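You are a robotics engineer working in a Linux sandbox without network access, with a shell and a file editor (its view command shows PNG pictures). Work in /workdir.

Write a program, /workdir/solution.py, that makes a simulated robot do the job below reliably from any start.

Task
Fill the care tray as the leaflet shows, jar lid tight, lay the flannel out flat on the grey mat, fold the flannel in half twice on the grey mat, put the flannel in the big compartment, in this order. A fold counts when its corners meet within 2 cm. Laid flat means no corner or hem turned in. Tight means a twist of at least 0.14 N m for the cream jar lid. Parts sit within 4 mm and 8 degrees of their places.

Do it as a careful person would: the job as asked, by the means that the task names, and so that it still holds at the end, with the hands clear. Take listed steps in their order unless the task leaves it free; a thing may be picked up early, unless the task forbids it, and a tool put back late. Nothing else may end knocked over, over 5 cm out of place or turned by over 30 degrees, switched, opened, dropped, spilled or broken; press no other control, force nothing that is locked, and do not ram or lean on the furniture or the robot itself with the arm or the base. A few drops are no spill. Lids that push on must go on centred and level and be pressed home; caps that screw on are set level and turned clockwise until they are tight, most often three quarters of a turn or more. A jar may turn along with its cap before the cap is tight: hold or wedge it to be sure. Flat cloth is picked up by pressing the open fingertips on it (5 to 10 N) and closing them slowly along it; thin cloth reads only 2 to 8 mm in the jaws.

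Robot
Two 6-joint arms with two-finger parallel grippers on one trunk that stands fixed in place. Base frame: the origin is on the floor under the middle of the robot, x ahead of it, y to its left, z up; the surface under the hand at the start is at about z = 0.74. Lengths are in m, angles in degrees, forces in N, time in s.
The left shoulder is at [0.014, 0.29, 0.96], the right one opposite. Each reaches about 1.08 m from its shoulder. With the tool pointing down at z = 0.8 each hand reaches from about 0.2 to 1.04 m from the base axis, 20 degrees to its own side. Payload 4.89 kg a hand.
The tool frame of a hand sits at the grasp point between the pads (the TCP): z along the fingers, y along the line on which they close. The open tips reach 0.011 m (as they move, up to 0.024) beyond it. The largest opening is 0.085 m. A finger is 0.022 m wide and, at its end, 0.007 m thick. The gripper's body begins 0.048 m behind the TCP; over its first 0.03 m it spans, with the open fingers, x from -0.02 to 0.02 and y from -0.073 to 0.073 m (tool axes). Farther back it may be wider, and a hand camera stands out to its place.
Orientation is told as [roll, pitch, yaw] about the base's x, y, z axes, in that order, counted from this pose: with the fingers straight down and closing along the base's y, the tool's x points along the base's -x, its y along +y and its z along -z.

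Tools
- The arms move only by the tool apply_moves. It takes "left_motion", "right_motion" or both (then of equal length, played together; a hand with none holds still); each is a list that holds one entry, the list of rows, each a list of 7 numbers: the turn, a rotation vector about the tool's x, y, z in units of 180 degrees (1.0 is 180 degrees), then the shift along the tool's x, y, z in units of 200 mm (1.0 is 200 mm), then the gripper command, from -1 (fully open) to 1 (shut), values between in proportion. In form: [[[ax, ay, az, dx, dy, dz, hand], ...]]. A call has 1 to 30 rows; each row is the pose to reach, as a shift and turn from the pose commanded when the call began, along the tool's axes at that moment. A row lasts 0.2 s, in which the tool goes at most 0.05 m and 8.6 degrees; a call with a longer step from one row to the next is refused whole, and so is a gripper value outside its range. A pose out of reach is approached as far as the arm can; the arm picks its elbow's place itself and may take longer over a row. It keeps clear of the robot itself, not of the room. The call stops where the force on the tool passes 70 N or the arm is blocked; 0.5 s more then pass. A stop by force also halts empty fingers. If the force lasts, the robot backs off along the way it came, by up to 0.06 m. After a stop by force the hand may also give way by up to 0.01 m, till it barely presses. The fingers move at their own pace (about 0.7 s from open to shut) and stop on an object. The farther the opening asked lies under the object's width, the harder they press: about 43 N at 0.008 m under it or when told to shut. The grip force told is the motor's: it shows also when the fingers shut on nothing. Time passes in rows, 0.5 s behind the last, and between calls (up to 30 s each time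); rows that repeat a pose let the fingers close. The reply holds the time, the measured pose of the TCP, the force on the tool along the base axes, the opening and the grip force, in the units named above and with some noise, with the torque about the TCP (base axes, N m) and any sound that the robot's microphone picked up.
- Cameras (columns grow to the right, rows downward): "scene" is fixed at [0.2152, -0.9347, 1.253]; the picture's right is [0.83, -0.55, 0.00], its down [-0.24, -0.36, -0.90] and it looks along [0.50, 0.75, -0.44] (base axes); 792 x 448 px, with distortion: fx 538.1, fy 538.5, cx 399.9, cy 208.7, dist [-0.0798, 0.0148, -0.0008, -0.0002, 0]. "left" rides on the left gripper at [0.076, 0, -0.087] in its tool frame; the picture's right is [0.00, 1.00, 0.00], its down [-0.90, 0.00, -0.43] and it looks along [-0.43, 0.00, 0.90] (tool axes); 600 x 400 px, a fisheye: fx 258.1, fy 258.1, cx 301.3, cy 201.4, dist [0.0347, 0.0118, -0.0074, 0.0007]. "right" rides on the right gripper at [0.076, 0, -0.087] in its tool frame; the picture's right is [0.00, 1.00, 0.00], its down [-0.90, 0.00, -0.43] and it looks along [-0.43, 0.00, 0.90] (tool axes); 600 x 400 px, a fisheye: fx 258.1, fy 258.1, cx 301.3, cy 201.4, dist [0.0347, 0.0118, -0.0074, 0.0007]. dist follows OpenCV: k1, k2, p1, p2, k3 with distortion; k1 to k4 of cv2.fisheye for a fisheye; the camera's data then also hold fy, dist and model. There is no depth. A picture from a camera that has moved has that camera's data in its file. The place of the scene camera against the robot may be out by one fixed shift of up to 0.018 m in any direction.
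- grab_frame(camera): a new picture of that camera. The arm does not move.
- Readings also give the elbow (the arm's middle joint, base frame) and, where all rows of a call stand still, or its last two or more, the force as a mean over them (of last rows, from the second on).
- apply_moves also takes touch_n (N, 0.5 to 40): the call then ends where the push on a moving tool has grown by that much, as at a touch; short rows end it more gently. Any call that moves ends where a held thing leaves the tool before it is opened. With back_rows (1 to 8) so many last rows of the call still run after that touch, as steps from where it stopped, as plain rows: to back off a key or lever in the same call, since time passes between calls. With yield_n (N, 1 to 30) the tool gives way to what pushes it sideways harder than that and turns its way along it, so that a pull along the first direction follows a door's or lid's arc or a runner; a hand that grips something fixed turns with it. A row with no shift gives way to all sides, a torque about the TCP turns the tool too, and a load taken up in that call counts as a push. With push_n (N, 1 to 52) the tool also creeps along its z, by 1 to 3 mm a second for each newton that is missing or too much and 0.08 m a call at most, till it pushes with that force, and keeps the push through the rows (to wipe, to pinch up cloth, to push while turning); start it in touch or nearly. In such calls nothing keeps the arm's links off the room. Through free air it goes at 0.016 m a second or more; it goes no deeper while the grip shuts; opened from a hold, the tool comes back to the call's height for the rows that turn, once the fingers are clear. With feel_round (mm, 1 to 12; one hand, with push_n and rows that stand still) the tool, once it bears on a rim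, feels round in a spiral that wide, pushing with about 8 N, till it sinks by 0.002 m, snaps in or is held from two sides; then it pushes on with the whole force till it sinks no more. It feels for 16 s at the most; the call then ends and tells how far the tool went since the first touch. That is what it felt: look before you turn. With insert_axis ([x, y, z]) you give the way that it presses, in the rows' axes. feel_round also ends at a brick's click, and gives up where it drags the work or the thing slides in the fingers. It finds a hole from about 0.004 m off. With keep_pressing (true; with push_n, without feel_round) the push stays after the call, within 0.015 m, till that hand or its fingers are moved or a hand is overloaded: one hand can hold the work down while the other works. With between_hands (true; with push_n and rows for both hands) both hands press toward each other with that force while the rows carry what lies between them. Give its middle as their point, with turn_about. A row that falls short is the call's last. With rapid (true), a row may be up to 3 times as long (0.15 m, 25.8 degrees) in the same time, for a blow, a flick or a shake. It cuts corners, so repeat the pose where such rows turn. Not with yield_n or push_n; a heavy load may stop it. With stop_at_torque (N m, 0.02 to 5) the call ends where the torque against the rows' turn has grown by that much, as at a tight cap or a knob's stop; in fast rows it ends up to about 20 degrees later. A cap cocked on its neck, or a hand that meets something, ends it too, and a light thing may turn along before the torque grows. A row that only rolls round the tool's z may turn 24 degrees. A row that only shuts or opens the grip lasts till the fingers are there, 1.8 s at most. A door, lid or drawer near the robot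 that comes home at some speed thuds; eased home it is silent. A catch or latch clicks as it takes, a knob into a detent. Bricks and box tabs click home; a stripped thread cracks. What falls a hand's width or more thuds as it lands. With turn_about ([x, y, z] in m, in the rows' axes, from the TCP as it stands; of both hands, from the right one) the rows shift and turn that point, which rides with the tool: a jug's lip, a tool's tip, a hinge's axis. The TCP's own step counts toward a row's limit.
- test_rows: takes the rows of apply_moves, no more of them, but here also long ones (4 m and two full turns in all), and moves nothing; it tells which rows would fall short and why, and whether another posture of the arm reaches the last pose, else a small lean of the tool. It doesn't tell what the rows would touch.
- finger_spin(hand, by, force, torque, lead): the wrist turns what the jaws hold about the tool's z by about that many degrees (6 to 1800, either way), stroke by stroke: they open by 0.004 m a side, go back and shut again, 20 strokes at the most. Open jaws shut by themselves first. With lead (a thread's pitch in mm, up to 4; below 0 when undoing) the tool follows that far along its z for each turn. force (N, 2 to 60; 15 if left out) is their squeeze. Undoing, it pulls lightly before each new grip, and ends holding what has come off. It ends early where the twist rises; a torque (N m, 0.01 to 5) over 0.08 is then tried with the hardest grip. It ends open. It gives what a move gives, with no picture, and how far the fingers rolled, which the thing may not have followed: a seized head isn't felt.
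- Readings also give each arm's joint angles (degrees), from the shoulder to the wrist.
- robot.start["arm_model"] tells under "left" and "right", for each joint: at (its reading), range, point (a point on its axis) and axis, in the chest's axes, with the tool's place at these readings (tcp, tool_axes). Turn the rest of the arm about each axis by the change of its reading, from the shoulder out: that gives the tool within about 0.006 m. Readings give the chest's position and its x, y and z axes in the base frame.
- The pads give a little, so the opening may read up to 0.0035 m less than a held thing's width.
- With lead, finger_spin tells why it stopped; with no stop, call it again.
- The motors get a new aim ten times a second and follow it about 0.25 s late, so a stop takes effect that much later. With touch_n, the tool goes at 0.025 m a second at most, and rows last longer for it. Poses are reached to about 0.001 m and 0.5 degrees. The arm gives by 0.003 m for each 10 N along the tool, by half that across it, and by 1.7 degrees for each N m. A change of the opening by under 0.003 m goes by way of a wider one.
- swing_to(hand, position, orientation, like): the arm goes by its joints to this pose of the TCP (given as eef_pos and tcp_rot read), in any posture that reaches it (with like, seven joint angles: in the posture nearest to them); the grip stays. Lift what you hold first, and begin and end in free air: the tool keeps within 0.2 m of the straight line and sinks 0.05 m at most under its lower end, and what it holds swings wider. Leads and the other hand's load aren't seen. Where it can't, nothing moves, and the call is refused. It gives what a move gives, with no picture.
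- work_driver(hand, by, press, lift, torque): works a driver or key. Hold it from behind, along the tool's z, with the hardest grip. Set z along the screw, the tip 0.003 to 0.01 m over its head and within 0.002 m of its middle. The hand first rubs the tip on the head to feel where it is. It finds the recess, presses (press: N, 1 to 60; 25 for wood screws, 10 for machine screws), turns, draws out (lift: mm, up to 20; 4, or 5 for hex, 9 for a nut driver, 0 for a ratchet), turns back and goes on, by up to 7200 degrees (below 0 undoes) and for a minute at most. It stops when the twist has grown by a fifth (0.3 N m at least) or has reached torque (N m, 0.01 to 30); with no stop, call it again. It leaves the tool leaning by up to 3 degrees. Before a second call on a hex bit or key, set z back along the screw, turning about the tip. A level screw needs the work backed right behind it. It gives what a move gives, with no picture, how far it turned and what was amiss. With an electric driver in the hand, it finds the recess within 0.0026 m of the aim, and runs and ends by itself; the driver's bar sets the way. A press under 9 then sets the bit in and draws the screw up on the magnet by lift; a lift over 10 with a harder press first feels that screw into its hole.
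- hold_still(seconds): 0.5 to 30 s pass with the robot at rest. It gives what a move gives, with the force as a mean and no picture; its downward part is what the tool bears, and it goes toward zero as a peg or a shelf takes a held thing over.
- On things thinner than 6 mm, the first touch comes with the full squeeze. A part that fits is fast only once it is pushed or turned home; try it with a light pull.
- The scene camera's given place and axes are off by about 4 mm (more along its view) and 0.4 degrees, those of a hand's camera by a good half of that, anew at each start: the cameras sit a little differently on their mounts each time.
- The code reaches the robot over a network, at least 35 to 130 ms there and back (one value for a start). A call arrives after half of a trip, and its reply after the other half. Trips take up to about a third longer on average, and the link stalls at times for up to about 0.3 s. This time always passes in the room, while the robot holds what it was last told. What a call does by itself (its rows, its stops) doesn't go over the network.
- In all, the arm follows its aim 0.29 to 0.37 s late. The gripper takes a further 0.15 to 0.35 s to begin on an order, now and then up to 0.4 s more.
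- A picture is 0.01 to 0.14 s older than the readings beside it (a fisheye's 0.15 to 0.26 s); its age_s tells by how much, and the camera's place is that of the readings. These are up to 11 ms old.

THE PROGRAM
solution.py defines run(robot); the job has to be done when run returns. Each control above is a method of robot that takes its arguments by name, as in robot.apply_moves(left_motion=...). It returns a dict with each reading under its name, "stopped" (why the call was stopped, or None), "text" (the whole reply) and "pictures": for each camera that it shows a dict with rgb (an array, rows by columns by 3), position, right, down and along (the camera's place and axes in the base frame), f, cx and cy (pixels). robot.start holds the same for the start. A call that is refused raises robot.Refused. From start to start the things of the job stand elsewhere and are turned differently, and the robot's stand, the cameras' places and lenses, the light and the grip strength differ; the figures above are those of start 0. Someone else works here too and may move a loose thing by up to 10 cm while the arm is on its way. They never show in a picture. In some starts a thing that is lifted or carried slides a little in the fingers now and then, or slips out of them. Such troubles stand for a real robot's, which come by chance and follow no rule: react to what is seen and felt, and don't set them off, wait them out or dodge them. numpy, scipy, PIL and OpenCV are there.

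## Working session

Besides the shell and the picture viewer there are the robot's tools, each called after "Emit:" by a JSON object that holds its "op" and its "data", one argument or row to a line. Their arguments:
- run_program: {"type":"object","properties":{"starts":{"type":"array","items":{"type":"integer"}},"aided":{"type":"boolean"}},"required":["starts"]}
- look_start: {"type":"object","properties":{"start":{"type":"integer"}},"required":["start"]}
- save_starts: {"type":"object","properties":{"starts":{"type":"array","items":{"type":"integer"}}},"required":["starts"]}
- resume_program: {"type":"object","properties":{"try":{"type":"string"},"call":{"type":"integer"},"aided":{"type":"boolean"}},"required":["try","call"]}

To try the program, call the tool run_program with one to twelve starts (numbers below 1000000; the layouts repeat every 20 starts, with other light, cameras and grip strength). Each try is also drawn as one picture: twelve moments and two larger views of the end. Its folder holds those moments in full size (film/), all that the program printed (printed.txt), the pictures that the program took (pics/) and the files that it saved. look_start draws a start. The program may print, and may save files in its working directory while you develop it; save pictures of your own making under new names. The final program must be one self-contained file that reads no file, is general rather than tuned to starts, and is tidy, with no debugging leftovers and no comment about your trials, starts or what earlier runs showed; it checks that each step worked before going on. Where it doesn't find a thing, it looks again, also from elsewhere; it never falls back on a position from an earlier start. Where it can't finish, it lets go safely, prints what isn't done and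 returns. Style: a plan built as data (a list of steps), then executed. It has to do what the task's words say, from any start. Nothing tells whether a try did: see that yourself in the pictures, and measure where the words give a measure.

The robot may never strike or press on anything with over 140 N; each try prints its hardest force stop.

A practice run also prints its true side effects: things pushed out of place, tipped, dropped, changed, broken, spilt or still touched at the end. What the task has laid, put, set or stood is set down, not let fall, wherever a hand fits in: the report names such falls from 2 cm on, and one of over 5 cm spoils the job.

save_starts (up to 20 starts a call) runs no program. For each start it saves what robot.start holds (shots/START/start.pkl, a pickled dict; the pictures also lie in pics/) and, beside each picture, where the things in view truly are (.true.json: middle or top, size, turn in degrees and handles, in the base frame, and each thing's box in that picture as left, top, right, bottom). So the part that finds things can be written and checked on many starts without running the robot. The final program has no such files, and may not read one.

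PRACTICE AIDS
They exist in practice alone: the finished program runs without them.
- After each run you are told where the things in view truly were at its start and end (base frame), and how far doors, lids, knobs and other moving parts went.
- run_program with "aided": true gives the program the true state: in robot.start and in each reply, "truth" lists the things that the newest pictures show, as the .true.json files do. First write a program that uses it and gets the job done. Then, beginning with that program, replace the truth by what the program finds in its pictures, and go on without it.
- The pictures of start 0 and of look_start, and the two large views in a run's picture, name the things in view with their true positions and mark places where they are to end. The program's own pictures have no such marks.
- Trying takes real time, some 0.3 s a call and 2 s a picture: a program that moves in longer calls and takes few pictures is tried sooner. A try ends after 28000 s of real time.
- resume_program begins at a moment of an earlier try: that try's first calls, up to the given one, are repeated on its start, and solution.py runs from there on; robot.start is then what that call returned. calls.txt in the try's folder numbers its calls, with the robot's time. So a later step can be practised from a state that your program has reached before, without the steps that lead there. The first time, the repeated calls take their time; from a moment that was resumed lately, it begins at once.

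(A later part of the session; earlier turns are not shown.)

```bash
cd /workdir && sed -n 310,376p src/e_cloth.py; cat dev/devlib.py; cat dev/t6.py
```

```text
        for _ in range(2):
            apart = self.at(middle, height, slack=max(-0.11, self.span - 1.42 * CLOTH))
            track = self.arms.track({hand: [apart[hand]] for hand in HANDS}, 0.002)
            taut = self.arms.play({hand: rows[:30] for hand, rows in track.items()}, touch_n=2.5)["stopped"]
            self.span = np.linalg.norm(np.subtract(*(self.arms.pose(hand).carry((0, 0, TIP)) for hand in HANDS)))
            if taut:
                break


def draw_out(job, hand):
    """Draws the flannel that hangs from one hand out over the mat, so that it lies as a kite, and lets it go."""
    arms = job.arms

    def over_mat(x, y, height):
        place = job.mat.xy + (x, 0.06 + SIDE[hand] * y)
        return arms.leaning(hand, upright(place, MAT_TOP + TIP + height, -90 * SIDE[hand]))

    now = arms.pose(hand)
    clear = 1.1 if job.room_beside_tray(now.xy) < 0.05 else 0.98
    arms.go(hand, arms.leaning(hand, upright(now.xy, max(now.p[2], clear), now.yaw)), over_mat(-0.26, -0.15, 0.385))
    arms.go(hand, over_mat(-0.26, -0.15, 0.355), over_mat(-0.13, -0.16, 0.318), over_mat(-0.07, -0.11, 0.275),
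            over_mat(-0.06, 0.1, 0.045), over_mat(-0.06, 0.15, 0.007), step=0.035)
    let_go(job, [hand])


def put_cloth_down(job):
    """After a mishap: lays down whatever still hangs from a hand, and takes the hands away."""
    arms = job.arms
    for attempt in range(5):
        holder = next((hand for hand in HANDS if holding_cloth(job, hand) and arms.pose(hand).p[2] > 0.81), None)
        others = [hand for hand in HANDS if hand != holder]
        try:
            arms.move(**{hand: [max(arms.opening[hand], 0.03)] for hand in others})
            if attempt:
                away = unit(arms.pose("left").xy - arms.pose("right").xy)
                arms.move(0.02, **{hand: [arms.pose(hand).shifted(at(0.03 * SIDE[hand] * away, 0.03))] for hand in HANDS})
            job.park(*others)
            if holder:
                draw_out(job, holder)
            return
        except Blocked as blocked:
            log("BLOCKED AGAIN", blocked)
    raise Trouble("the hands cannot get clear")


# ---------------------------------------------------------------- laying the flannel flat

def drag_out(job, tip, bite):
    """Hangs the flannel from one tip and draws it out; a deep bite takes only the upper of two layers."""
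    hand = hand_for(job, tip.xy)
    job.park(*(other for other in HANDS if other != hand))
    pinch(job, {hand: Nip(tip.xy + bite * tip.inward, across(tip.inward), 0.034)})
    draw_out(job, hand)


def spread(job, cloth, tips, neat):
    """Lifts the flannel by two tips, pulls it taut between them and draws it out over the mat.

    A neat spread takes a clean hem just inside its corners, lays it down the way it lay and smooths the pleats out.
    Gives the two places at which it let go.
    """
    left, right = sorted(tips, key=lambda tip: -tip.xy[1])
    along = unit(left.xy - right.xy)
    inward = across(along) * np.sign(across(along) @ (cloth.middle - left.xy))
    nips = {}
    for hand, tip in zip(HANDS, (left, right)):
        sideways = -SIDE[hand] * along

# ---- development only
import pickle, time, os, sys
class Spy:
    """Logs every call into log.txt and keeps the pictures."""
    def __init__(s, robot):
        s.r = robot; s.start = robot.start; s.Refused = robot.Refused; s.n = 0; s.read = {k: v for k, v in robot.start.items() if k != 'pictures'}; s.truth = {t['name']: t for t in robot.start.get('truth') or []}
    def __getattr__(s, name):
        def f(**kw):
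            t = time.time(); rep = getattr(s.r, name)(**kw)
            if name != 'test_rows': s.n += 1
            for th in rep.get('truth') or []: s.truth[th['name']] = th
            s.read.update({k: v for k, v in rep.items() if k != 'pictures'})
            if name == 'grab_frame':
                pickle.dump({'pic': dict(rep['pictures'][kw['camera']]), 'cam': kw['camera'], 'read': s.read}, open('p%03d.pkl' % s.n, 'wb'))
                log('#%d pic %s' % (s.n, kw['camera']), fltxt(rep))
            elif name == 'test_rows': log('   test', rep['text'][:150])
            else:
                hs = [h for h in HANDS if h + '_motion' in kw or kw.get('hand') == h]
                extra = [l for l in rep['text'].split('\n') if not l.startswith(('clock', 'left_', 'right_', 'chest', 'left joints', 'right joints'))]
                log('#%d %s t=%.0f' % (s.n, name[:5], rep['clock']), {k: v for k, v in kw.items() if 'motion' not in k} or '', *['%s %s %s F%s w%.4f' % (h[0], rep[h + '_eef_pos'], rep[h + '_tcp_rot'], rep[h + '_force'], rep[h + '_width']) for h in hs], *[e.replace('the force on the tool changed by as much as was asked; the commanded pose now lies on the row\'s line, as far along as the tool got', 'touch') for e in extra])
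            return rep
        return f
def fltxt(rep):
    for t in rep.get('truth') or []:
        if t['name'] == 'flannel': return 'FL %s open %s top %s' % (t['own_corners'], t['lies_open'], t['top_z'])
    return ''
def log(*a):
    with open('log.txt', 'a') as f: print(*[np.round(x * 1.0, 4).tolist() if isinstance(x, (np.ndarray, float)) else x for x in a], file=f)
def variant():
    import fcntl
    with open('/workdir/dev/queue', 'r+') as f:
        fcntl.flock(f, fcntl.LOCK_EX); L = f.read().strip().split('\n'); f.seek(0); f.truncate(); f.write('\n'.join(L[1:]) + '\n')
    log('VARIANT', L[0]); return eval(L[0])
def load_view(f, mount=np.zeros(6)):
    d = pickle.load(open(f, 'rb')); r = d['read']; h = d['cam']
    tool = Pose(np.array(r[h + '_eef_pos']), Rotation.from_euler('xyz', r[h + '_tcp_rot'], degrees=True).as_matrix() @ DOWN)
    v = View(d['pic'], tool, r[h + '_width'], mount); v.truth = {t['name']: t for t in r.get('truth') or []}; v.hand = h; return v
def chart_image(ch): return np.ascontiguousarray(np.clip(ch.rgb * (0.35 + 0.65 * ch.seen[..., None]), 0, 255).astype(np.uint8)[::-1, ::-1, ::-1])
def chart_px(ch, p): return (int(round(ch.rgb.shape[1] - 1 - (p[1] - ch.low[1]) / ch.cell)), int(round(ch.rgb.shape[0] - 1 - (p[0] - ch.low[0]) / ch.cell)))
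SHOWN = [0]; STORY = []
def show(job, cloth, tag, pair=None):
    ch = cloth.chart; im = chart_image(ch); t = job.arms.robot.truth.get('flannel')
    for tip in cloth.tips:
        cv2.circle(im, chart_px(ch, tip.xy), 3, (255, 0, 0), -1); cv2.putText(im, '%d/%d' % (tip.angle, tip.rough), chart_px(ch, tip.xy), 0, 0.45, (255, 255, 255), 1)
    for k in range(0, len(pair or []), 2): cv2.line(im, chart_px(ch, pair[k].xy), chart_px(ch, pair[min(k + 1, len(pair) - 1)].xy), (255, 0, 255), 1 if len(pair) > 1 else 9)
    txt = '%s s%.2f' % (tag, cloth.share)
    if t:
        c = np.array(t['own_corners'])
        for q in c: cv2.circle(im, chart_px(ch, q), 2, (0, 0, 255), -1)
        txt += ' o%.2f' % t['lies_open']
        D = np.linalg.norm(c[:, None] - c[None], axis=-1); d = np.sort(D[np.triu_indices(4, 1)])
        if tag == 'fold1': txt += ' gap %d %d' % tuple(d[:2] * 1000)
        if tag in ('fold2', 'stowed'): txt += ' gap %d' % (d[-1] * 1000)
        if tag in ('fold1', 'fold2', 'stowed'):
            b = cloth.box(20 if tag != 'stowed' else wrap(job.tray.yaw, 90) + 90)[0]; loc = np.round(((c - c.mean(0)) @ b.R) * 1000).astype(int); log('LOC', tag, loc.tolist(), np.round(cloth.box(20)[1] * 1000)); STORY.append(str(loc.tolist()).replace(' ', ''))
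    x, y = chart_px(ch, cloth.middle); r = 200; im = cv2.copyMakeBorder(im, r, r, r, r, cv2.BORDER_CONSTANT)[y:y + 2 * r, x:x + 2 * r].copy()
    cv2.putText(im, txt, (5, 390), 0, 0.6, (0, 0, 0), 4); cv2.putText(im, txt, (5, 390), 0, 0.6, (255, 255, 255), 1)
    cv2.imwrite('c%02d.png' % SHOWN[0], im); SHOWN[0] += 1
    STORY.append(txt)
    log('SHOW', job.arms.robot.n, txt, fltxt({'truth': [t] if t else []}))
def start_number(): return int(os.getcwd().split('start')[-1])
def snap(job, cam, xy=None): pass
def peek(job, hand):
    if hand == "scene":
        rgb = job.arms.call("grab_frame", camera=hand)["pictures"][hand]["rgb"]; im = cv2.resize(np.ascontiguousarray(rgb[40:240, 260:460, ::-1]), (400, 400)); cv2.imwrite("c%02d.png" % SHOWN[0], im); SHOWN[0] += 1; return
    rgb = job.arms.call('grab_frame', camera=hand)['pictures'][hand]['rgb']; im = np.ascontiguousarray(rgb[:, 100:500, ::-1])
    cv2.putText(im, '%s w%.1f' % (hand, job.arms.width(hand) * 1e3), (5, 20), 0, 0.7, (255, 255, 255), 2)
    cv2.imwrite('c%02d.png' % SHOWN[0], im); SHOWN[0] += 1
def own_sheet(cols=6, scale=0.8):
    import glob; sys.path.insert(0, '/workdir/dev'); from mont import mont
    fs = sorted(glob.glob('c??.png'))
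    if fs: mont(fs, cols, '/workdir/view/e.png', scale)
def err(job, part, pose):
    t = job.arms.robot.truth.get(part.name)
    if not t: return ''
    e = (pose.carry((0, 0, part.height / 2)) - t['centre']) * 1e3
    return 'ERR %s yaw %.0f tilt %s' % (np.round(e @ yawed(job.arms.pose('right').yaw), 1).tolist(), wrap(pose.yaw - t['yaw'], part.symmetry) if part.symmetry else 0, t['tilt'])

def glance(view, points, tag):
    im = np.ascontiguousarray(np.clip(view.rgb, 0, 255).astype(np.uint8)[..., ::-1]); px = view.project(points)
    for q in px[[0, -1]][:, [0, -1]].reshape(-1, 2): cv2.circle(im, (int(q[0]), int(q[1])), 2, (0, 0, 255), -1)
    im = np.ascontiguousarray(im[:, 100:500]); cv2.putText(im, tag, (5, 390), 0, 0.6, (255, 255, 255), 1)
    cv2.imwrite('c%02d.png' % SHOWN[0], im); SHOWN[0] += 1; STORY.append(tag); log('SHOW', 0, tag, 's0')
def run(robot):
    robot = Spy(robot); job = Job(Arms(robot)); n = start_number()
    try:
        find_mat(job); log('mat', job.mat.p, job.mat.yaw, job.mount_error['left'])
        find_tray(job); clear_mat(job); log('tray', job.tray.p, job.tray.yaw, job.mount_error['right'])
        P['until'] = 430; P['ops'] = 'LA' if n % 2 else 'AL'
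        while job.arms.readings['clock'] < P['until']:
            log("CYCLE")
            try:
                lay_flat(job); fold_once(job); fold_again(job); stow(job); break
            except Trouble as e:
                log('TROUBLE', e); STORY.append('TROUBLE %s' % e); put_cloth_down(job)
    except Trouble as e: print('TROUBLE', e); log('TROUBLE', e)
```

```bash
cd /workdir && cat src/d_tray.py
```

```text
# ---------------------------------------------------------------- the tray and its parts

INSERT_TOP, POCKET_FLOOR, RIM, COMPARTMENT_FLOOR = 0.029, 0.020, 0.032, 0.006
INSERT, INSERT_SIZE = np.array([0.0, 0.092, 0.0]), np.array([0.18, 0.138])
COMPARTMENT, COMPARTMENT_SIZE = np.array([0.0, -0.072, 0.0]), np.array([0.18, 0.18])
PLAY = 0.003                # by so much a pocket is wider than its part
LEAFLET_REACH = 0.24        # so far to the right of the mat's middle the leaflet behind it may show
BENCH_WIDTH = 0.655         # from the middle of the mat to the board of other work on the right


def between(values, low, high):
    return (values > low) & (values < high)


def black(light, red, blue):
    return (between(red, -0.08, 0.1) & between(blue, -0.17, 0.03)) * np.interp(light, (0.65, 0.8, 1.3, 1.6), (1, 0.7, 0.6, 0))


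def brown(light, red, blue):
    return between(blue, -0.7, -0.03) * np.interp(red, (0.04, 0.1, 0.22, 0.32), (0, 0.5, 0.6, 1))


def ochre(light, red, blue):
    return (blue < -0.47) & between(red, -0.12, 0.29) & (light > 0.7)


def beech(light, red, blue):
    return between(blue, -0.48, -0.23) & between(red, -0.04, 0.27) & (light > 1.05)


def white(light, red, blue):
    return (between(red, -0.1, 0.09) & between(blue, -0.35, 0.04)) * np.interp(light, (1.1, 1.5), (0, 1))


def azure(light, red, blue):
    return (blue > 0.05) & (red < -0.13)


@dataclass(frozen=True)
class Part:
    """A thing for the tray. Its pose is that of the middle of its underside."""
    name: str
    size: tuple
    band: tuple             # from what height to what height it shows that size
    height: float
    symmetry: int           # the turn after which it looks the same; 0 if it is round
    colour: object
    pocket: tuple           # in the tray's frame
    grip_height: float      # where the fingertips go

    def outline(self, z, grown=0.0, centre=(0.0, 0.0)):
        if not self.symmetry:
            return circle(centre, (self.size[0] + grown) / 2, z)
        return rectangle(np.array(centre), np.add(self.size, grown), z, 0.003, 0.004)

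    def distance(self, pose, xy):
        """How far places are from its footprint."""
        local = (xy - pose.xy) @ yawed(pose.yaw)[:2, :2]
        if not self.symmetry:
            return np.linalg.norm(local, axis=-1) - self.size[0] / 2
        return np.linalg.norm(np.maximum(np.abs(local) - np.array(self.size) / 2, 0), axis=-1)


BLACK_TIN = Part("black polish tin", (0.054, 0.054), (0.014, 0.0225), 0.023, 0, black, (-0.0561, 0.0598), 0.012)
BROWN_TIN = Part("brown polish tin", (0.054, 0.054), (0.014, 0.0225), 0.023, 0, brown, (0.0561, 0.0598), 0.012)
SUEDE = Part("suede block", (0.021, 0.05), (0.001, 0.0255), 0.026, 180, ochre, (0.0, 0.0598), 0.012)
BRUSH = Part("horsehair brush", (0.1, 0.034), (0.018, 0.03), 0.032, 180, beech, (-0.0299, 0.1298), 0.014)
JAR = Part("shoe cream jar", (0.044, 0.044), (0.006, 0.034), 0.044, 90, white, (0.0591, 0.1282), 0.015)
LID = Part("cream jar lid", (0.041, 0.041), (0.0, 0.0135), 0.014, 0, azure, JAR.pocket, 0.003)
PARTS = (BLACK_TIN, BROWN_TIN, SUEDE, BRUSH, JAR, LID)
LID_BITE = 0.010            # so far the tight lid reaches down over the neck


def pockets(parts):
    return joined(*(part.outline(INSERT_TOP, PLAY, part.pocket) for part in parts))


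def tray_edges(job):
    """The edges of the tray that are darker on their inner side, or would be if it were inside out."""
    border = rectangle(INSERT[:2], INSERT_SIZE, INSERT_TOP + 0.001, 0.008)
    empty = [part for part in PARTS if part is not LID and part not in job.seated]
    return joined(Outline(border.points, -border.normals), *([pockets(empty)] if empty else []))


def spot_tray(job, views):
    chart = Chart(views, job.mat.xy + (-0.5, -BENCH_WIDTH), job.mat.xy + (0.5, 0.2), TABLE + RIM, 0.004)
    light, red, blue = shades(chart.rgb)
    beige = between(red, -0.06, 0.14) & between(blue, -0.36, -0.12) & (light > 0.9)
    wood = between(red, 0.1, 0.5) & (light < 1.15)
    insert, compartment = (*INSERT[:2], *INSERT_SIZE / 2), (*COMPARTMENT[:2], *COMPARTMENT_SIZE / 2)
    layers = [(beige, [(*compartment, -1.0), (*insert, 1.0)]),
              (wood, [(*insert, -1.0), (*compartment, 1.0)]),
              (-1.0 * is_table(chart.rgb), [(0, 0, *TRAY_SIZE / 2, 1.0)])]
    _, _, yaw = best_match(chart, layers, range(0, 360, 12))
    score, xy, yaw = best_match(chart, layers, np.arange(yaw - 10, yaw + 11, 2))
    return Pose(at(xy, TABLE), yawed(yaw)) if score > 0.8 else None


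def tray_overlap(job, tray):
    """How far the tray reaches over the right edge of the mat."""
    corners = tray.carry([(x * TRAY_SIZE[0] / 2, y * TRAY_SIZE[1] / 2, 0) for x in (-1, 1) for y in (-1, 1)])
    return corners[:, 1].max() - (job.mat.p[1] - MAT_SIZE[1] / 2)


def fit_tray(job, views, pose, spans, calibrate=False):
    pose = Pose(at(pose.xy, np.interp(tray_overlap(job, pose), (0, 0.1), (TABLE, MAT_TOP))), pose.R)
    return fit_outline(views, pose, tray_edges(job), brighter_outside, (0.01, 0.01, 0, 0, 0, 0.05), spans, calibrate)


def survey(job, attempt=0):
    """Pictures of the right side of the bench; further attempts look from other sides."""
    job.park("left")
    yaw, shift = ((0, 0.0), (60, 0.06), (-60, -0.06))[attempt % 3]
    offsets = np.array([(-0.06, -0.2), (-0.22, -0.42), (-0.02, -0.45), (0.17, -0.4)]) + (0, shift)
    job.survey = [job.look("right", job.mat.xy + offset, 0.4, yaw) for offset in offsets]
    return job.survey


def find_tray(job):
    """Finds the tray with the right camera; the first time also that camera's error on its mount."""
    calibrate = job.tray is None
    for attempt in range(3):
        rough = spot_tray(job, survey(job, attempt))
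        if rough is None:
            continue
        middle = rough.carry(INSERT)[:2]
        looks = ((0.0, 0.3, -80), (0.05, 0.21, 0), (0.05, 0.21, 80)) if calibrate else ((0.0, 0.24, 0),)
        views = [job.look("right", middle - back * heading(yaw), height, yaw) for back, height, yaw in looks]
        fit = fit_tray(job, views, rough, (0.012, 0.006, 0.003, 0.002), calibrate)
        log('TRAY', fit.pose.p, fit.pose.yaw, fit.support, fit.mount_error)
        if fit.support > 0.55:
            job.tray = fit.pose
            if calibrate:
                job.mount_error["right"] = fit.mount_error
            return
    raise Trouble("the care tray is not to be seen")


def find_tray_again(job):
    """Looks at the tray where it last was, and over the whole bench if it is not there."""
    view = job.look("right", job.tray.carry(INSERT / 2)[:2], 0.3)
    rough = spot_tray(job, [view])
    fit = rough and fit_tray(job, [view], rough, (0.012, 0.006, 0.003, 0.002))
    log('AGAIN', *([fit.pose.p, fit.pose.yaw, fit.support] if fit else []))
    if fit and fit.support > 0.55:
        job.tray = fit.pose
    else:
        find_tray(job)


def follow_tray(job, view):
    """Brings the tray's pose up to date from a close view."""
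    fit = fit_tray(job, [view], job.tray, (0.003, 0.002))
    change = job.tray.inverse() @ fit.pose
    log('FOLLOW', change.carry(INSERT) - INSERT, change.yaw, fit.support)
    if fit.support < 0.45:
        raise Trouble("the care tray is no longer where it was")
    if np.linalg.norm(change.carry(INSERT) - INSERT) > 0.0015 or abs(change.yaw) > 1:
        job.tray = fit.pose


def seat_of(job, part):
    """The pose that a part has in its pocket."""
    return job.tray @ Pose(at(part.pocket, POCKET_FLOOR), np.eye(3))


def ground(job, xy):
    """The height of whatever a part at this place stands on."""
    for part in job.seated:
        if part.distance(seat_of(job, part), xy) < 0:
            return job.tray.p[2] + POCKET_FLOOR + part.height
    if job.room_beside_tray(xy) == 0:
        on_insert = job.tray.inverse().carry(at(xy, 0))[1] > 0.02
        return job.tray.p[2] + ((INSERT_TOP + POCKET_FLOOR) / 2 if on_insert else COMPARTMENT_FLOOR)
    return MAT_TOP if (np.abs(xy - job.mat.xy) < MAT_SIZE / 2).all() else TABLE


# ---------------------------------------------------------------- finding the parts

def spot_part(job, part, views, low, high, z, in_tray):
    """The best match of a part's colour and shape in a region, over all views that show it: score and pose."""
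    charts = [Chart([view], low, high, z + part.band[1], 0.002) for view in views]
    chart = Chart(views, low, high, z + part.band[1], 0.002)
    colour = np.max([part.colour(*shades(each.rgb)) * each.seen * 1.0 for each in charts], 0)
    table = np.max([is_table(each.rgb) * each.seen * 1.0 for each in charts], 0)
    for other in job.seated if part is not LID else ():
        colour[other.distance(seat_of(job, other), chart.xy) < 0.008] = 0
    if not in_tray:
        colour[job.room_beside_tray(chart.xy) == 0] = 0
    colour[(chart.xy[..., 0] > job.mat.p[0] + MAT_SIZE[0] / 2) & (chart.xy[..., 1] > job.mat.p[1] - LEAFLET_REACH)] = 0
    a, b = np.array(part.size) / 2
    ring, gap, body = ((0, 0, a + more, b + more) for more in (0.02, 0.008, 0.0))
    layers = [(colour, [(*ring, -0.6), (*gap, 0.0), (*body, 1.0)]),
              (0.4 * table, [(*ring, 1.0), (*gap, 0.0), (*body, -1.5)])]
    score, xy, yaw = best_match(chart, layers, range(0, part.symmetry or 1, 6), not part.symmetry)
    return score, Pose(at(xy, ground(job, xy)), yawed(yaw))


def silhouette(part, pose, view):
    """The part's outline as a camera sees it: its top, but its foot where a side faces the camera."""
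    top = part.outline(part.band[1])
    facing = ((pose.inverse().carry(view.camera.p) - top.points) * top.normals).sum(1) > 0
    return Outline(top.points - np.outer(facing, UP) * np.ptp(part.band), top.normals)


def fit_part(part, view, pose, slack, spans):
    for span in spans:
        fit = fit_outline([view], pose, silhouette(part, pose, view), leaves_background, slack, [span])
        pose = fit.pose
    return fit


def spot_on_bench(job, part, views, in_tray=False):
    return spot_part(job, part, views, job.mat.xy + (-0.48, -BENCH_WIDTH), job.mat.xy + (0.5, 0.15), TABLE, in_tray)


def note_places(job):
    """Notes where the newest survey shows the parts that are still to be put in."""
    for part in PARTS:
        score, pose = spot_on_bench(job, part, job.survey)
        job.places[part] = pose if score > 0.8 and part not in job.seated else None


def search(job, part):
    """Looks over the bench, from more and more sides, until the part shows."""
    views = []
    for attempt in range(3):
        views += survey(job, attempt)
        note_places(job)
        for in_tray in (False, True)[:attempt + 1]:
            score, pose = spot_on_bench(job, part, views, in_tray)
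            log('SEARCH', part.name, attempt, in_tray, score, pose.p)
            if score > (0.6 if attempt else 0.8):
                return pose
    raise Trouble(f"the {part.name} is not to be seen")


# ---------------------------------------------------------------- moving the parts

HOVER = 0.04                # from the fingertips to the top of a part while it is looked at
SPARE = 0.014               # by so much the jaws are wider than a part on the way down


def tip_length(opening):
    return TIP - 0.056 + np.sqrt(0.057 ** 2 - (opening / 2 - 0.006) ** 2)


def jaw_width(part, pose, tool):
    """The part's width along the line on which the fingers close."""
    return part.size[int(abs(pose.R[:, 1] @ tool.R[:, 1]) > 0.7)]


def clearance(job, part, tool, width):
    """How much room the fingers have beside the tray and the other parts."""
    fingers = tool.carry([(x, side * (width + SPARE) / 2 + side * y, 0.015)
                          for x in (-0.011, 0, 0.011) for y in (0.0, 0.01) for side in (-1, 1)])[:, :2]
    others = {**job.places, **{other: seat_of(job, other) for other in job.seated}}
    gaps = [other.distance(pose, fingers).min() for other, pose in others.items()
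            if pose is not None and other is not part and (other, part) != (JAR, LID)]
    if job.room_beside_tray(tool.xy) > 0:
        gaps += [job.room_beside_tray(fingers).min(), fingers[:, 1].min() - job.mat.p[1] + BENCH_WIDTH + 0.005]
    return min(gaps + [0.02])


def rate(job, part, pose, tool, yaw):
    """The lower, the better a tool pose suits for holding the part there."""
    if not job.arms.reaches("right", tool.shifted(0.09 * UP)) or abs(tool.yaw) > 135:
        return np.inf
    room = clearance(job, part, tool, jaw_width(part, pose, tool))
    return angle_between(tool.R, upright(tool.xy, 0, tool.yaw).R) / 8 + abs(tool.yaw - yaw) / 90 - room / 0.004 + 10 * (room < 0.002)


def choose_grip(job, part, pose, yaw):
    """The tool pose for taking a part: clear of its neighbours, and pitched only as far as the reach asks for."""
    turns = range(0, 360, 15 if not part.symmetry else 180 if max(part.size) > OPEN else 90)
    grips = []
    for turn in turns:
        for pitch in np.radians(np.arange(-36, 37, 3)):
            axes = yawed(turn + (pose.yaw if part.symmetry else 0)) @ turned((0, pitch, 0)) @ DOWN
            tips = pose.p + UP * (part.grip_height + 0.008 * abs(np.sin(pitch)))
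            grips.append(Pose(tips - tip_length(jaw_width(part, pose, Pose(tips, axes))) * axes[:, 2], axes))
    grip = min(grips, key=lambda tool: rate(job, part, pose, tool, yaw))
    if rate(job, part, pose, grip, yaw) == np.inf:
        raise Trouble(f"the {part.name} is out of reach")
    return grip


def travel(job, goal, z, *more, step=0.045):
    """Takes the right hand to a pose by way of a level path at least that high."""
    arms = job.arms
    now = arms.pose("right")
    z = max(z, min(now.p[2], goal.p[2]))
    over = [arms.leaning("right", Pose(at(pose.xy, max(z, pose.p[2])), pose.R)) for pose in (now, goal)]
    arms.go("right", *over, goal, *more, step=step)


def sight(job, part):
    """Hovers over the part until it shows where it was thought to be; gives its pose and the grip for it."""
    arms = job.arms
    pose = job.places.get(part)
    for _ in range(6):
        pose = pose or search(job, part)
        grip = choose_grip(job, part, pose, arms.pose("right").yaw / 2)
        travel(job, grip.shifted(UP * (part.height - part.grip_height + HOVER)), 0.86, OPEN)
        view = job.view("right")
        by_tray = job.room_beside_tray(pose.xy) < 0.01
        score, rough = spot_part(job, part, [view], pose.xy - 0.13, pose.xy + 0.13, pose.p[2], by_tray)
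        fit = fit_part(part, view, rough, (0.01, 0.01, 0, 0, 0, 0.2 * bool(part.symmetry)), (0.006, 0.003, 0.002))
        log('SIGHT', part.name, score, fit.support, fit.pose.p, fit.pose.yaw, err(job, part, fit.pose))
        if score < 0.45 or fit.support < 0.3:
            pose = None
            continue
        moved, pose = np.linalg.norm(fit.pose.p - pose.p), fit.pose
        job.places[part] = pose
        if moved < 0.012:
            return pose, choose_grip(job, part, pose, grip.yaw)
    raise Trouble(f"the {part.name} does not show clearly")


def check_hold(job, part, held):
    width = jaw_width(part, held, Pose(np.zeros(3), np.eye(3)))
    if abs(job.arms.width("right") - width + 0.0015) > 0.0035:
        raise Trouble(f"the {part.name} is not in the fingers")


def take(job, part, pose, grip):
    """Picks the part up; gives its pose in the tool's frame."""
    arms = job.arms
    above = grip.shifted(UP * (part.height - part.grip_height + 0.012))
    arms.go("right", jaw_width(part, pose, grip) + SPARE, above, above, step=0.02)
    if arms.feel("right", grip, touch_n=6) and arms.pose("right").p[2] > grip.p[2] + 0.004:
        raise Trouble(f"the fingers met something on their way down to the {part.name}")
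    arms.go("right", SHUT)
    held = Pose((arms.pose("right").inverse() @ pose).p * (1, 0, 1), grip.R.T @ pose.R)
    check_hold(job, part, held)
    return held


def choose_release(job, part, held, seat):
    """The tool pose that brings the held part to its seat, in the best of the turns that look the same."""
    tools = [seat @ Pose(np.zeros(3), yawed(turn)) @ held.inverse() for turn in range(0, 360, part.symmetry or 15)]
    yaw = job.arms.pose("right").yaw
    return min(tools, key=lambda tool: rate(job, part, tool @ held, tool, yaw))


def shows_in_hand(job, part, held, view):
    """Whether the part's colour shows where it should be between the fingers."""
    points = (job.arms.pose("right") @ held).carry(part.outline(part.height, -0.012).points)
    share = np.mean(part.colour(*shades(view.sample(view.project(points)[None]))) > 0)
    log('HELD', part.name, share, err(job, part, job.arms.pose("right") @ held))
    return share > 0.6


def carry_over(job, part, held, height):
    """Brings the held part over its pocket; gives the tool pose that has it that high above the pocket's floor."""
    tallest = max([job.tray.p[2] + POCKET_FLOOR + other.height for other in job.seated] + [TABLE + JAR.height])
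    seat = seat_of(job, part).shifted(height * UP)
    hover = choose_release(job, part, held, seat).shifted(UP * max(0.016, tallest + 0.008 - seat.p[2]))
    travel(job, hover, hover.p[2] + 0.004, step=0.03)
    check_hold(job, part, held)
    view = job.view("right")
    if not shows_in_hand(job, part, held, view) and part is LID:
        raise Trouble(f"the {part.name} has slid in the fingers")
    follow_tray(job, view)
    return choose_release(job, part, held, seat_of(job, part).shifted(height * UP))


def release(job):
    arms = job.arms
    arms.go("right", min(arms.width("right") + 0.009, OPEN))
    arms.go("right", arms.pose("right").shifted(0.035 * UP), step=0.015)


def put_in(job, part, held):
    """Lowers the held part into its pocket, feeling for it if it lands on the rim."""
    arms = job.arms
    seated = carry_over(job, part, held, 0.0)
    arms.settle("right", seated.shifted(UP * (INSERT_TOP - POCKET_FLOOR + 0.005)))
    check_hold(job, part, held)
    arms.feel("right", seated.shifted(-0.002 * UP), step=0.002, touch_n=4)
    check_hold(job, part, held)
    log('PUT', part.name, arms.pose("right").p[2] - seated.p[2])
    if arms.pose("right").p[2] > seated.p[2] + 0.005:
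        down = -arms.pose("right").R[2]
        arms.play({"right": [(arms.pose("right"), SHUT)] * 3}, push_n=8, feel_round=5, insert_axis=[*map(float, down)])
    release(job)


def feel_top(job, part, height):
    """By how much whatever is in the part's pocket stands higher than that, as the fingertips feel it."""
    arms, seat = job.arms, seat_of(job, part)
    yaw = arms.pose("right").yaw
    yaw += wrap(seat.yaw - yaw, 90) * bool(part.symmetry)
    opening = jaw_width(part, seat, upright(seat.xy, 0, yaw)) - 0.014
    axes = arms.leaning("right", upright(seat.xy, seat.p[2] + height + 0.06, yaw)).R
    lowest = 0.011 * abs(axes[2, 0]) + opening / 2 * abs(axes[2, 1])
    touch = Pose(seat.p + UP * (height + lowest) - tip_length(opening) * axes[:, 2], axes)
    travel(job, touch.shifted(0.022 * UP), 0, opening, touch.shifted(0.012 * UP), step=0.02)
    touched = arms.feel("right", touch.shifted(-0.005 * UP), step=0.0015, touch_n=3)
    excess = arms.pose("right").p[2] - touch.p[2] if touched else -np.inf
    arms.go("right", touch.shifted(0.035 * UP), step=0.015)
    log('TOP', part.name, excess, err(job, part, seat))
    return excess


def set_aside(job, part):
    """After a mishap: sets the part down where it came from if it is still held, and lifts the hand."""
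    arms = job.arms
    now, source = arms.pose("right"), job.places.get(part)
    job.places[part] = None
    if arms.opening["right"] == SHUT and source is not None and np.linalg.norm(now.xy - source.xy) > 0.03:
        if arms.width("right") > 0.01:
            above = Pose(at(source.xy, min(now.p[2], source.p[2] + 0.055)), now.R)
            travel(job, arms.leaning("right", above), now.p[2])
            arms.feel("right", arms.pose("right").shifted(-0.06 * UP), touch_n=4)
        job.places[part] = Pose(at(arms.pose("right").xy, ground(job, arms.pose("right").xy)), source.R)
    release(job)
    find_tray_again(job)


def seat_part(job, part):
    """Puts a part in its pocket, and feels that it has gone down to the floor."""
    for _ in range(8):
        try:
            pose, grip = sight(job, part)
            if np.linalg.norm(pose.xy - seat_of(job, part).xy) > 0.004 or feel_top(job, part, part.height) > 0.0025:
                put_in(job, part, take(job, part, pose, grip))
            job.places[part] = seat_of(job, part)
            if -0.004 < feel_top(job, part, part.height) <= 0.0025:
                job.places[part] = None
                job.seated.append(part)
                return
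        except Trouble as trouble:
            log('TROUBLE', trouble)
            set_aside(job, part)
    raise Trouble(f"the {part.name} does not sit in its pocket")


def spin_lid(job, degrees, **options):
    reply = job.arms.call("finger_spin", hand="right", by=degrees, force=20, lead=2.5 * np.sign(degrees), **options)
    job.arms.opening["right"] = min(job.arms.width("right"), OPEN)
    return reply["stopped"]


def put_on_lid(job):
    """Sets the lid on the neck and screws it on; tells whether it came to a stop."""
    arms = job.arms
    held = take(job, LID, *sight(job, LID))
    on_neck = carry_over(job, LID, held, JAR.height - 0.004)
    arms.settle("right", on_neck.shifted(0.009 * UP))
    check_hold(job, LID, held)
    if not arms.feel("right", on_neck.shifted(-0.008 * UP), step=0.0015, touch_n=3):
        raise Trouble("the lid did not meet the jar")
    check_hold(job, LID, held)
    log('LID', arms.pose("right").p[2] - on_neck.p[2])
    level = upright(seat_of(job, LID).xy, (on_neck @ held).p[2] + LID.grip_height + tip_length(LID.size[0]), on_neck.yaw)
    arms.go("right", LID.size[0] + 0.01, arms.leaning("right", level), step=0.005)
    for _ in range(3):
        stop = spin_lid(job, 720, torque=0.22)
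        if stop:
            return "torque" in stop
    return False


def screw_lid(job):
    """Screws the lid tight; one that stops before it is down is undone and set on anew."""
    arms = job.arms
    for _ in range(8):
        try:
            stopped = put_on_lid(job)
            grip = arms.pose("right")
            release(job)
            find_tray_again(job)
            excess = feel_top(job, LID, JAR.height + LID.height - LID_BITE)
            if stopped and abs(excess) <= 0.0025:
                job.seated.append(LID)
                return
            if excess > -0.004:
                travel(job, grip.shifted(0.03 * UP), 0, LID.size[0] + SPARE, grip, step=0.01)
                spin_lid(job, -720)
                arms.go("right", SHUT, arms.pose("right").shifted(0.02 * UP), step=0.005)
            raise Trouble("the lid did not go on")
        except Trouble as trouble:
            log('TROUBLE', trouble)
            set_aside(job, LID)
    raise Trouble("the jar's lid is not tight")


# ---------------------------------------------------------------- sliding the tray

def slide_tray(job, goal):
    """Slides the tray to a place by the wall of the big compartment that faces most along the way."""
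    arms, tray = job.arms, job.tray
    way = at(goal - tray.xy, 0)
    half = TRAY_SIZE / 2 - 0.003
    walls = [((0.0, -half[1], 0.0), 0), ((half[0], -0.01, 0.0), 90), ((-half[0], -0.01, 0.0), 90)]
    place, turn = max(walls, key=lambda wall: abs(heading(tray.yaw + wall[1] + 90) @ unit(way[:2])) + wall[0][0] * tray.R[1, 0])
    grip = upright(tray.carry(place), tray.p[2] + RIM - 0.016 + TIP, wrap(tray.yaw + turn, 180))
    grip = arms.leaning("right", grip)
    job.park("left")
    travel(job, grip.shifted(0.028 * UP), 0.87, 0.026)
    if not arms.feel("right", grip, touch_n=6):
        arms.go("right", SHUT)
        if arms.width("right") > 0.002:
            arms.go("right", grip.shifted(way), step=0.008)
    arms.go("right", 0.02)
    arms.go("right", arms.pose("right").shifted(0.05 * UP), step=0.015)
    job.tray = tray.shifted(at(arms.pose("right").xy - grip.xy, 0))
    find_tray_again(job)


def clear_mat(job):
    """Slides the tray off the mat, if it stands on it."""
    for _ in range(3):
        if tray_overlap(job, job.tray) < 0.005:
            return
        slide_tray(job, job.tray.xy - (0, tray_overlap(job, job.tray) + 0.015))
    raise Trouble("the care tray still stands on the grey mat")
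```

```bash
cd /workdir && cat src/b_view.py
```

```text
# ---------------------------------------------------------------- pictures

TABLE_COLOUR = np.array([112.0, 138.0, 116.0], np.float32)


def balanced(rgb):
    """A picture's colours as they would be in plain light, judged by the green table top."""
    rgb = rgb.astype(np.float32)
    r, g, b = np.moveaxis(rgb, -1, 0)
    green = (g > 1.1 * r) & (g > 1.04 * b) & (g > 60)
    return rgb * (TABLE_COLOUR / np.median(rgb[green], axis=0)) if green.sum() > 500 else rgb


class View:
    """A picture of a hand's fisheye camera, with the place from which it was taken."""

    def __init__(self, picture, tool, opening, mount_error=np.zeros(6)):
        self.rgb = balanced(picture["rgb"])
        self.lens = picture["f"], picture["fy"], picture["cx"], picture["cy"], np.array(picture["dist"])
        axes = Rotation.from_matrix(np.column_stack([picture[k] for k in ("right", "down", "along")]))
        self.told = Pose(np.array(picture["position"], float), axes.as_matrix())
        self.camera = self.told.nudged(mount_error)
        self.tool, self.opening = tool, opening

    def project(self, points, camera=None):
        fx, fy, cx, cy, k = self.lens
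        x, y, z = np.moveaxis((camera or self.camera).inverse().carry(points), -1, 0)
        radius = np.hypot(x, y) + 1e-12
        angle = np.arctan2(radius, z)
        scale = angle * np.polyval([*k[::-1], 1.0], angle ** 2) / radius
        return np.stack([cx + fx * x * scale, cy + fy * y * scale], -1)

    def shows(self, points):
        """Which points lie inside the picture and are not hidden by the gripper."""
        u, v = np.moveaxis(self.project(points), -1, 0)
        height, width = self.rgb.shape[:2]
        seen = (u > 2) & (u < width - 3) & (v > 2) & (v < height - 3)
        seen &= np.hypot(u - width / 2, v - height / 2) < 0.49 * width
        eye = self.tool.inverse().carry(self.camera.p)
        ray = self.tool.inverse().carry(points) - eye
        for x in (0.014, 0.007, 0.0, -0.007, -0.014):
            share = (x - eye[0]) / np.minimum(ray[..., 0], -1e-6)
            y, z = np.abs(eye[1] + share * ray[..., 1]), eye[2] + share * ray[..., 2]
            tips = 0.028 - 0.012 * (self.opening / OPEN) ** 2
            finger = (y > self.opening / 2 - 0.003) & (y < self.opening / 2 + 0.014 + 1.2 * (tips - z)) & (z < tips)
            seen &= ~((share < 1) & (finger | (z < -0.028)))
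        return seen

    def sample(self, pixels):
        pixels = pixels.astype(np.float32)
        return cv2.remap(self.rgb, pixels[..., 0], pixels[..., 1], cv2.INTER_LINEAR, borderMode=cv2.BORDER_REPLICATE)


class Chart:
    """A level plane as one or more views show it; rows run along x and columns along y."""

    def __init__(self, views, low, high, z, cell):
        self.low, self.cell = np.array(low, float), cell
        x, y = (np.arange(a, b, cell) for a, b in zip(low, high))
        points = np.stack(np.broadcast_arrays(x[:, None], y[None, :], z), -1)
        self.xy = points[..., :2]
        self.rgb = np.zeros(points.shape, np.float32)
        nearest = np.full(points.shape[:2], np.inf)
        for view in views:
            distance = np.where(view.shows(points), np.linalg.norm(self.xy - view.camera.xy, axis=-1), np.inf)
            better = distance < nearest
            self.rgb[better] = view.sample(view.project(points))[better]
            nearest = np.minimum(nearest, distance)
        self.seen = np.isfinite(nearest)

    def place(self, contour):
        """OpenCV's (column, row) points as (x, y)."""
        return self.low + np.asarray(contour, float).reshape(-1, 2)[:, ::-1] * self.cell


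def shades(rgb):
    """Brightness against the table's, and the logarithms of red and of blue against green."""
    r, g, b = np.moveaxis(rgb + 6.0, -1, 0)
    return (r + g + b) / (TABLE_COLOUR.sum() + 18), np.log(r / g), np.log(b / g)


def is_table(rgb):
    light, red, blue = shades(rgb)
    return (red < -0.13) & (blue < -0.07) & (light > 0.4)


def stencil(boxes, yaw, cell, discs):
    """A turned correlation kernel; a box is (x, y, half x, half y, weight), and later ones cover earlier ones."""
    radius = int(max(np.hypot(abs(x) + a, abs(y) + b) for x, y, a, b, _ in boxes) / cell) + 1
    grid = np.moveaxis(np.mgrid[-radius:radius + 1, -radius:radius + 1], 0, -1) * cell @ yawed(yaw)[:2, :2]
    kernel = np.zeros(grid.shape[:2], np.float32)
    for x, y, a, b, weight in boxes:
        kernel[np.linalg.norm((grid - (x, y)) / (a, b), 2 if discs else np.inf, axis=-1) <= 1] = weight
    return kernel / kernel.clip(0).sum()


def best_match(chart, layers, yaws, discs=False):
    """Where and how turned the (mask, boxes) layers fit best: score, place, yaw."""
    best = (-np.inf, None, None)
    for yaw in yaws:
        score = sum(cv2.filter2D((mask * chart.seen).astype(np.float32), -1, stencil(boxes, yaw, chart.cell, discs),
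                                 borderType=cv2.BORDER_CONSTANT) for mask, boxes in layers)
        peak = np.unravel_index(score.argmax(), score.shape)
        if score[peak] > best[0]:
            best = (float(score[peak]), chart.xy[peak], yaw)
    return best


# ---------------------------------------------------------------- fitting outlines to edges

Outline = namedtuple("Outline", "points normals")


def circle(centre, radius, z, count=40):
    normals = np.array([at(heading(360 * k / count), 0) for k in range(count)])
    return Outline(at(centre, z) + radius * normals, normals)


def rectangle(centre, size, z, spacing=0.004, corner=0.003):
    points, normals = [], []
    for normal in np.array([[1.0, 0], [0, 1], [-1, 0], [0, -1]]):
        depth, half = np.abs(normal) @ size / 2, np.abs(across(normal)) @ size / 2 - corner
        for along in np.linspace(-half, half, int(2 * half / spacing) + 2):
            points.append(at(centre + depth * normal + along * across(normal), z))
            normals.append(at(normal, 0))
    return Outline(np.array(points), np.array(normals))


def joined(*outlines):
    return Outline(*(np.concatenate(arrays) for arrays in zip(*outlines)))


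def find_edges(view, pose, outline, span, contrast):
    """Searches across each point of the outline: which points have an edge, its pixel and its direction."""
    points, normals = pose.carry(outline.points), outline.normals @ pose.R.T
    middle = view.project(points)
    outward = (view.project(points + 0.001 * normals) - middle) / 0.001
    along = view.project(points + 0.001 * np.cross(pose.R[:, 2], normals)) - middle
    direction = along[:, ::-1] * (1, -1) / np.linalg.norm(along, axis=1, keepdims=True)
    scale = (outward * direction).sum(1, keepdims=True)
    direction, scale = direction * np.sign(scale), np.abs(scale)
    reach = max(span * np.median(scale), 2.0)
    steps = np.arange(-reach - 2, reach + 2.01, 0.5)
    profile = view.sample(middle[:, None] + steps[None, :, None] * direction[:, None])
    profile = cv2.GaussianBlur(profile, (5, 1), 1.2)
    strength = contrast(profile[:, 4:], profile[:, :-4])
    peak = (strength * (1 - 0.3 * (steps[2:-2] / reach) ** 2))[:, 1:-1].argmax(1) + 1
    a, b, c = (strength[np.arange(len(peak)), peak + k] for k in (-1, 0, 1))
    offset = steps[2:-2][peak] + 0.25 * np.clip((a - c) / np.minimum(a - 2 * b + c, -1e-6), -2, 2)
    shown = view.shows(points + span * normals) & view.shows(points - span * normals)
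    found = shown & (b > 4) & (b >= a) & (b >= c)
    return shown, found, middle + offset[:, None] * direction, direction


def leaves_background(outside, inside):
    def unlike(colours):
        return 60 * np.tanh(np.linalg.norm(colours - outside[:, -1:], axis=-1) / 60)

    return unlike(inside) - unlike(outside)


def brighter_outside(outside, inside):
    return (outside - inside).mean(-1)


def greener_outside(outside, inside):
    return (outside - inside) @ np.array([-1.0, 1.5, -0.5], np.float32)


Fit = namedtuple("Fit", "pose support mount_error")


def fit_outline(views, pose, outline, contrast, slack, spans, calibrate=False):
    """Moves the outline onto the edges in the views.

    slack holds how far each of the six shifts and turns is expected to go, 0 for not at all. With
    calibrate, the camera's error on its mount is solved for as well. support is the share of the
    outline's visible points that end on an edge.
    """
    slack = np.concatenate([slack, np.repeat([0.004, 0.008], 3) * calibrate])
    free = slack > 0
    state = np.zeros(12)

    def misfit(values, edges):
        state[free] = values * slack[free]
        points = pose.nudged(state[:6]).carry(outline.points)
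        gaps = [((view.project(points[found], view.told.nudged(state[6:]) if calibrate else None)
                  - pixels[found]) * directions[found]).sum(1)
                for view, (_, found, pixels, directions) in zip(views, edges)]
        return np.concatenate([*gaps, 0.3 * values])

    values = np.zeros(free.sum())
    for span in spans:
        edges = [find_edges(view, pose.nudged(state[:6]), outline, span, contrast) for view in views]
        values = least_squares(misfit, values, args=(edges,), loss="cauchy", f_scale=max(0.5, 200 * span)).x
        gaps = misfit(values, edges)[:-len(values)]
        if calibrate:
            for view in views:
                view.camera = view.told.nudged(state[6:])
    shown = sum(edge[0].sum() for edge in edges)
    return Fit(pose.nudged(state[:6]), (np.abs(gaps) < 1.2).sum() / max(shown, 20), state[6:])
```

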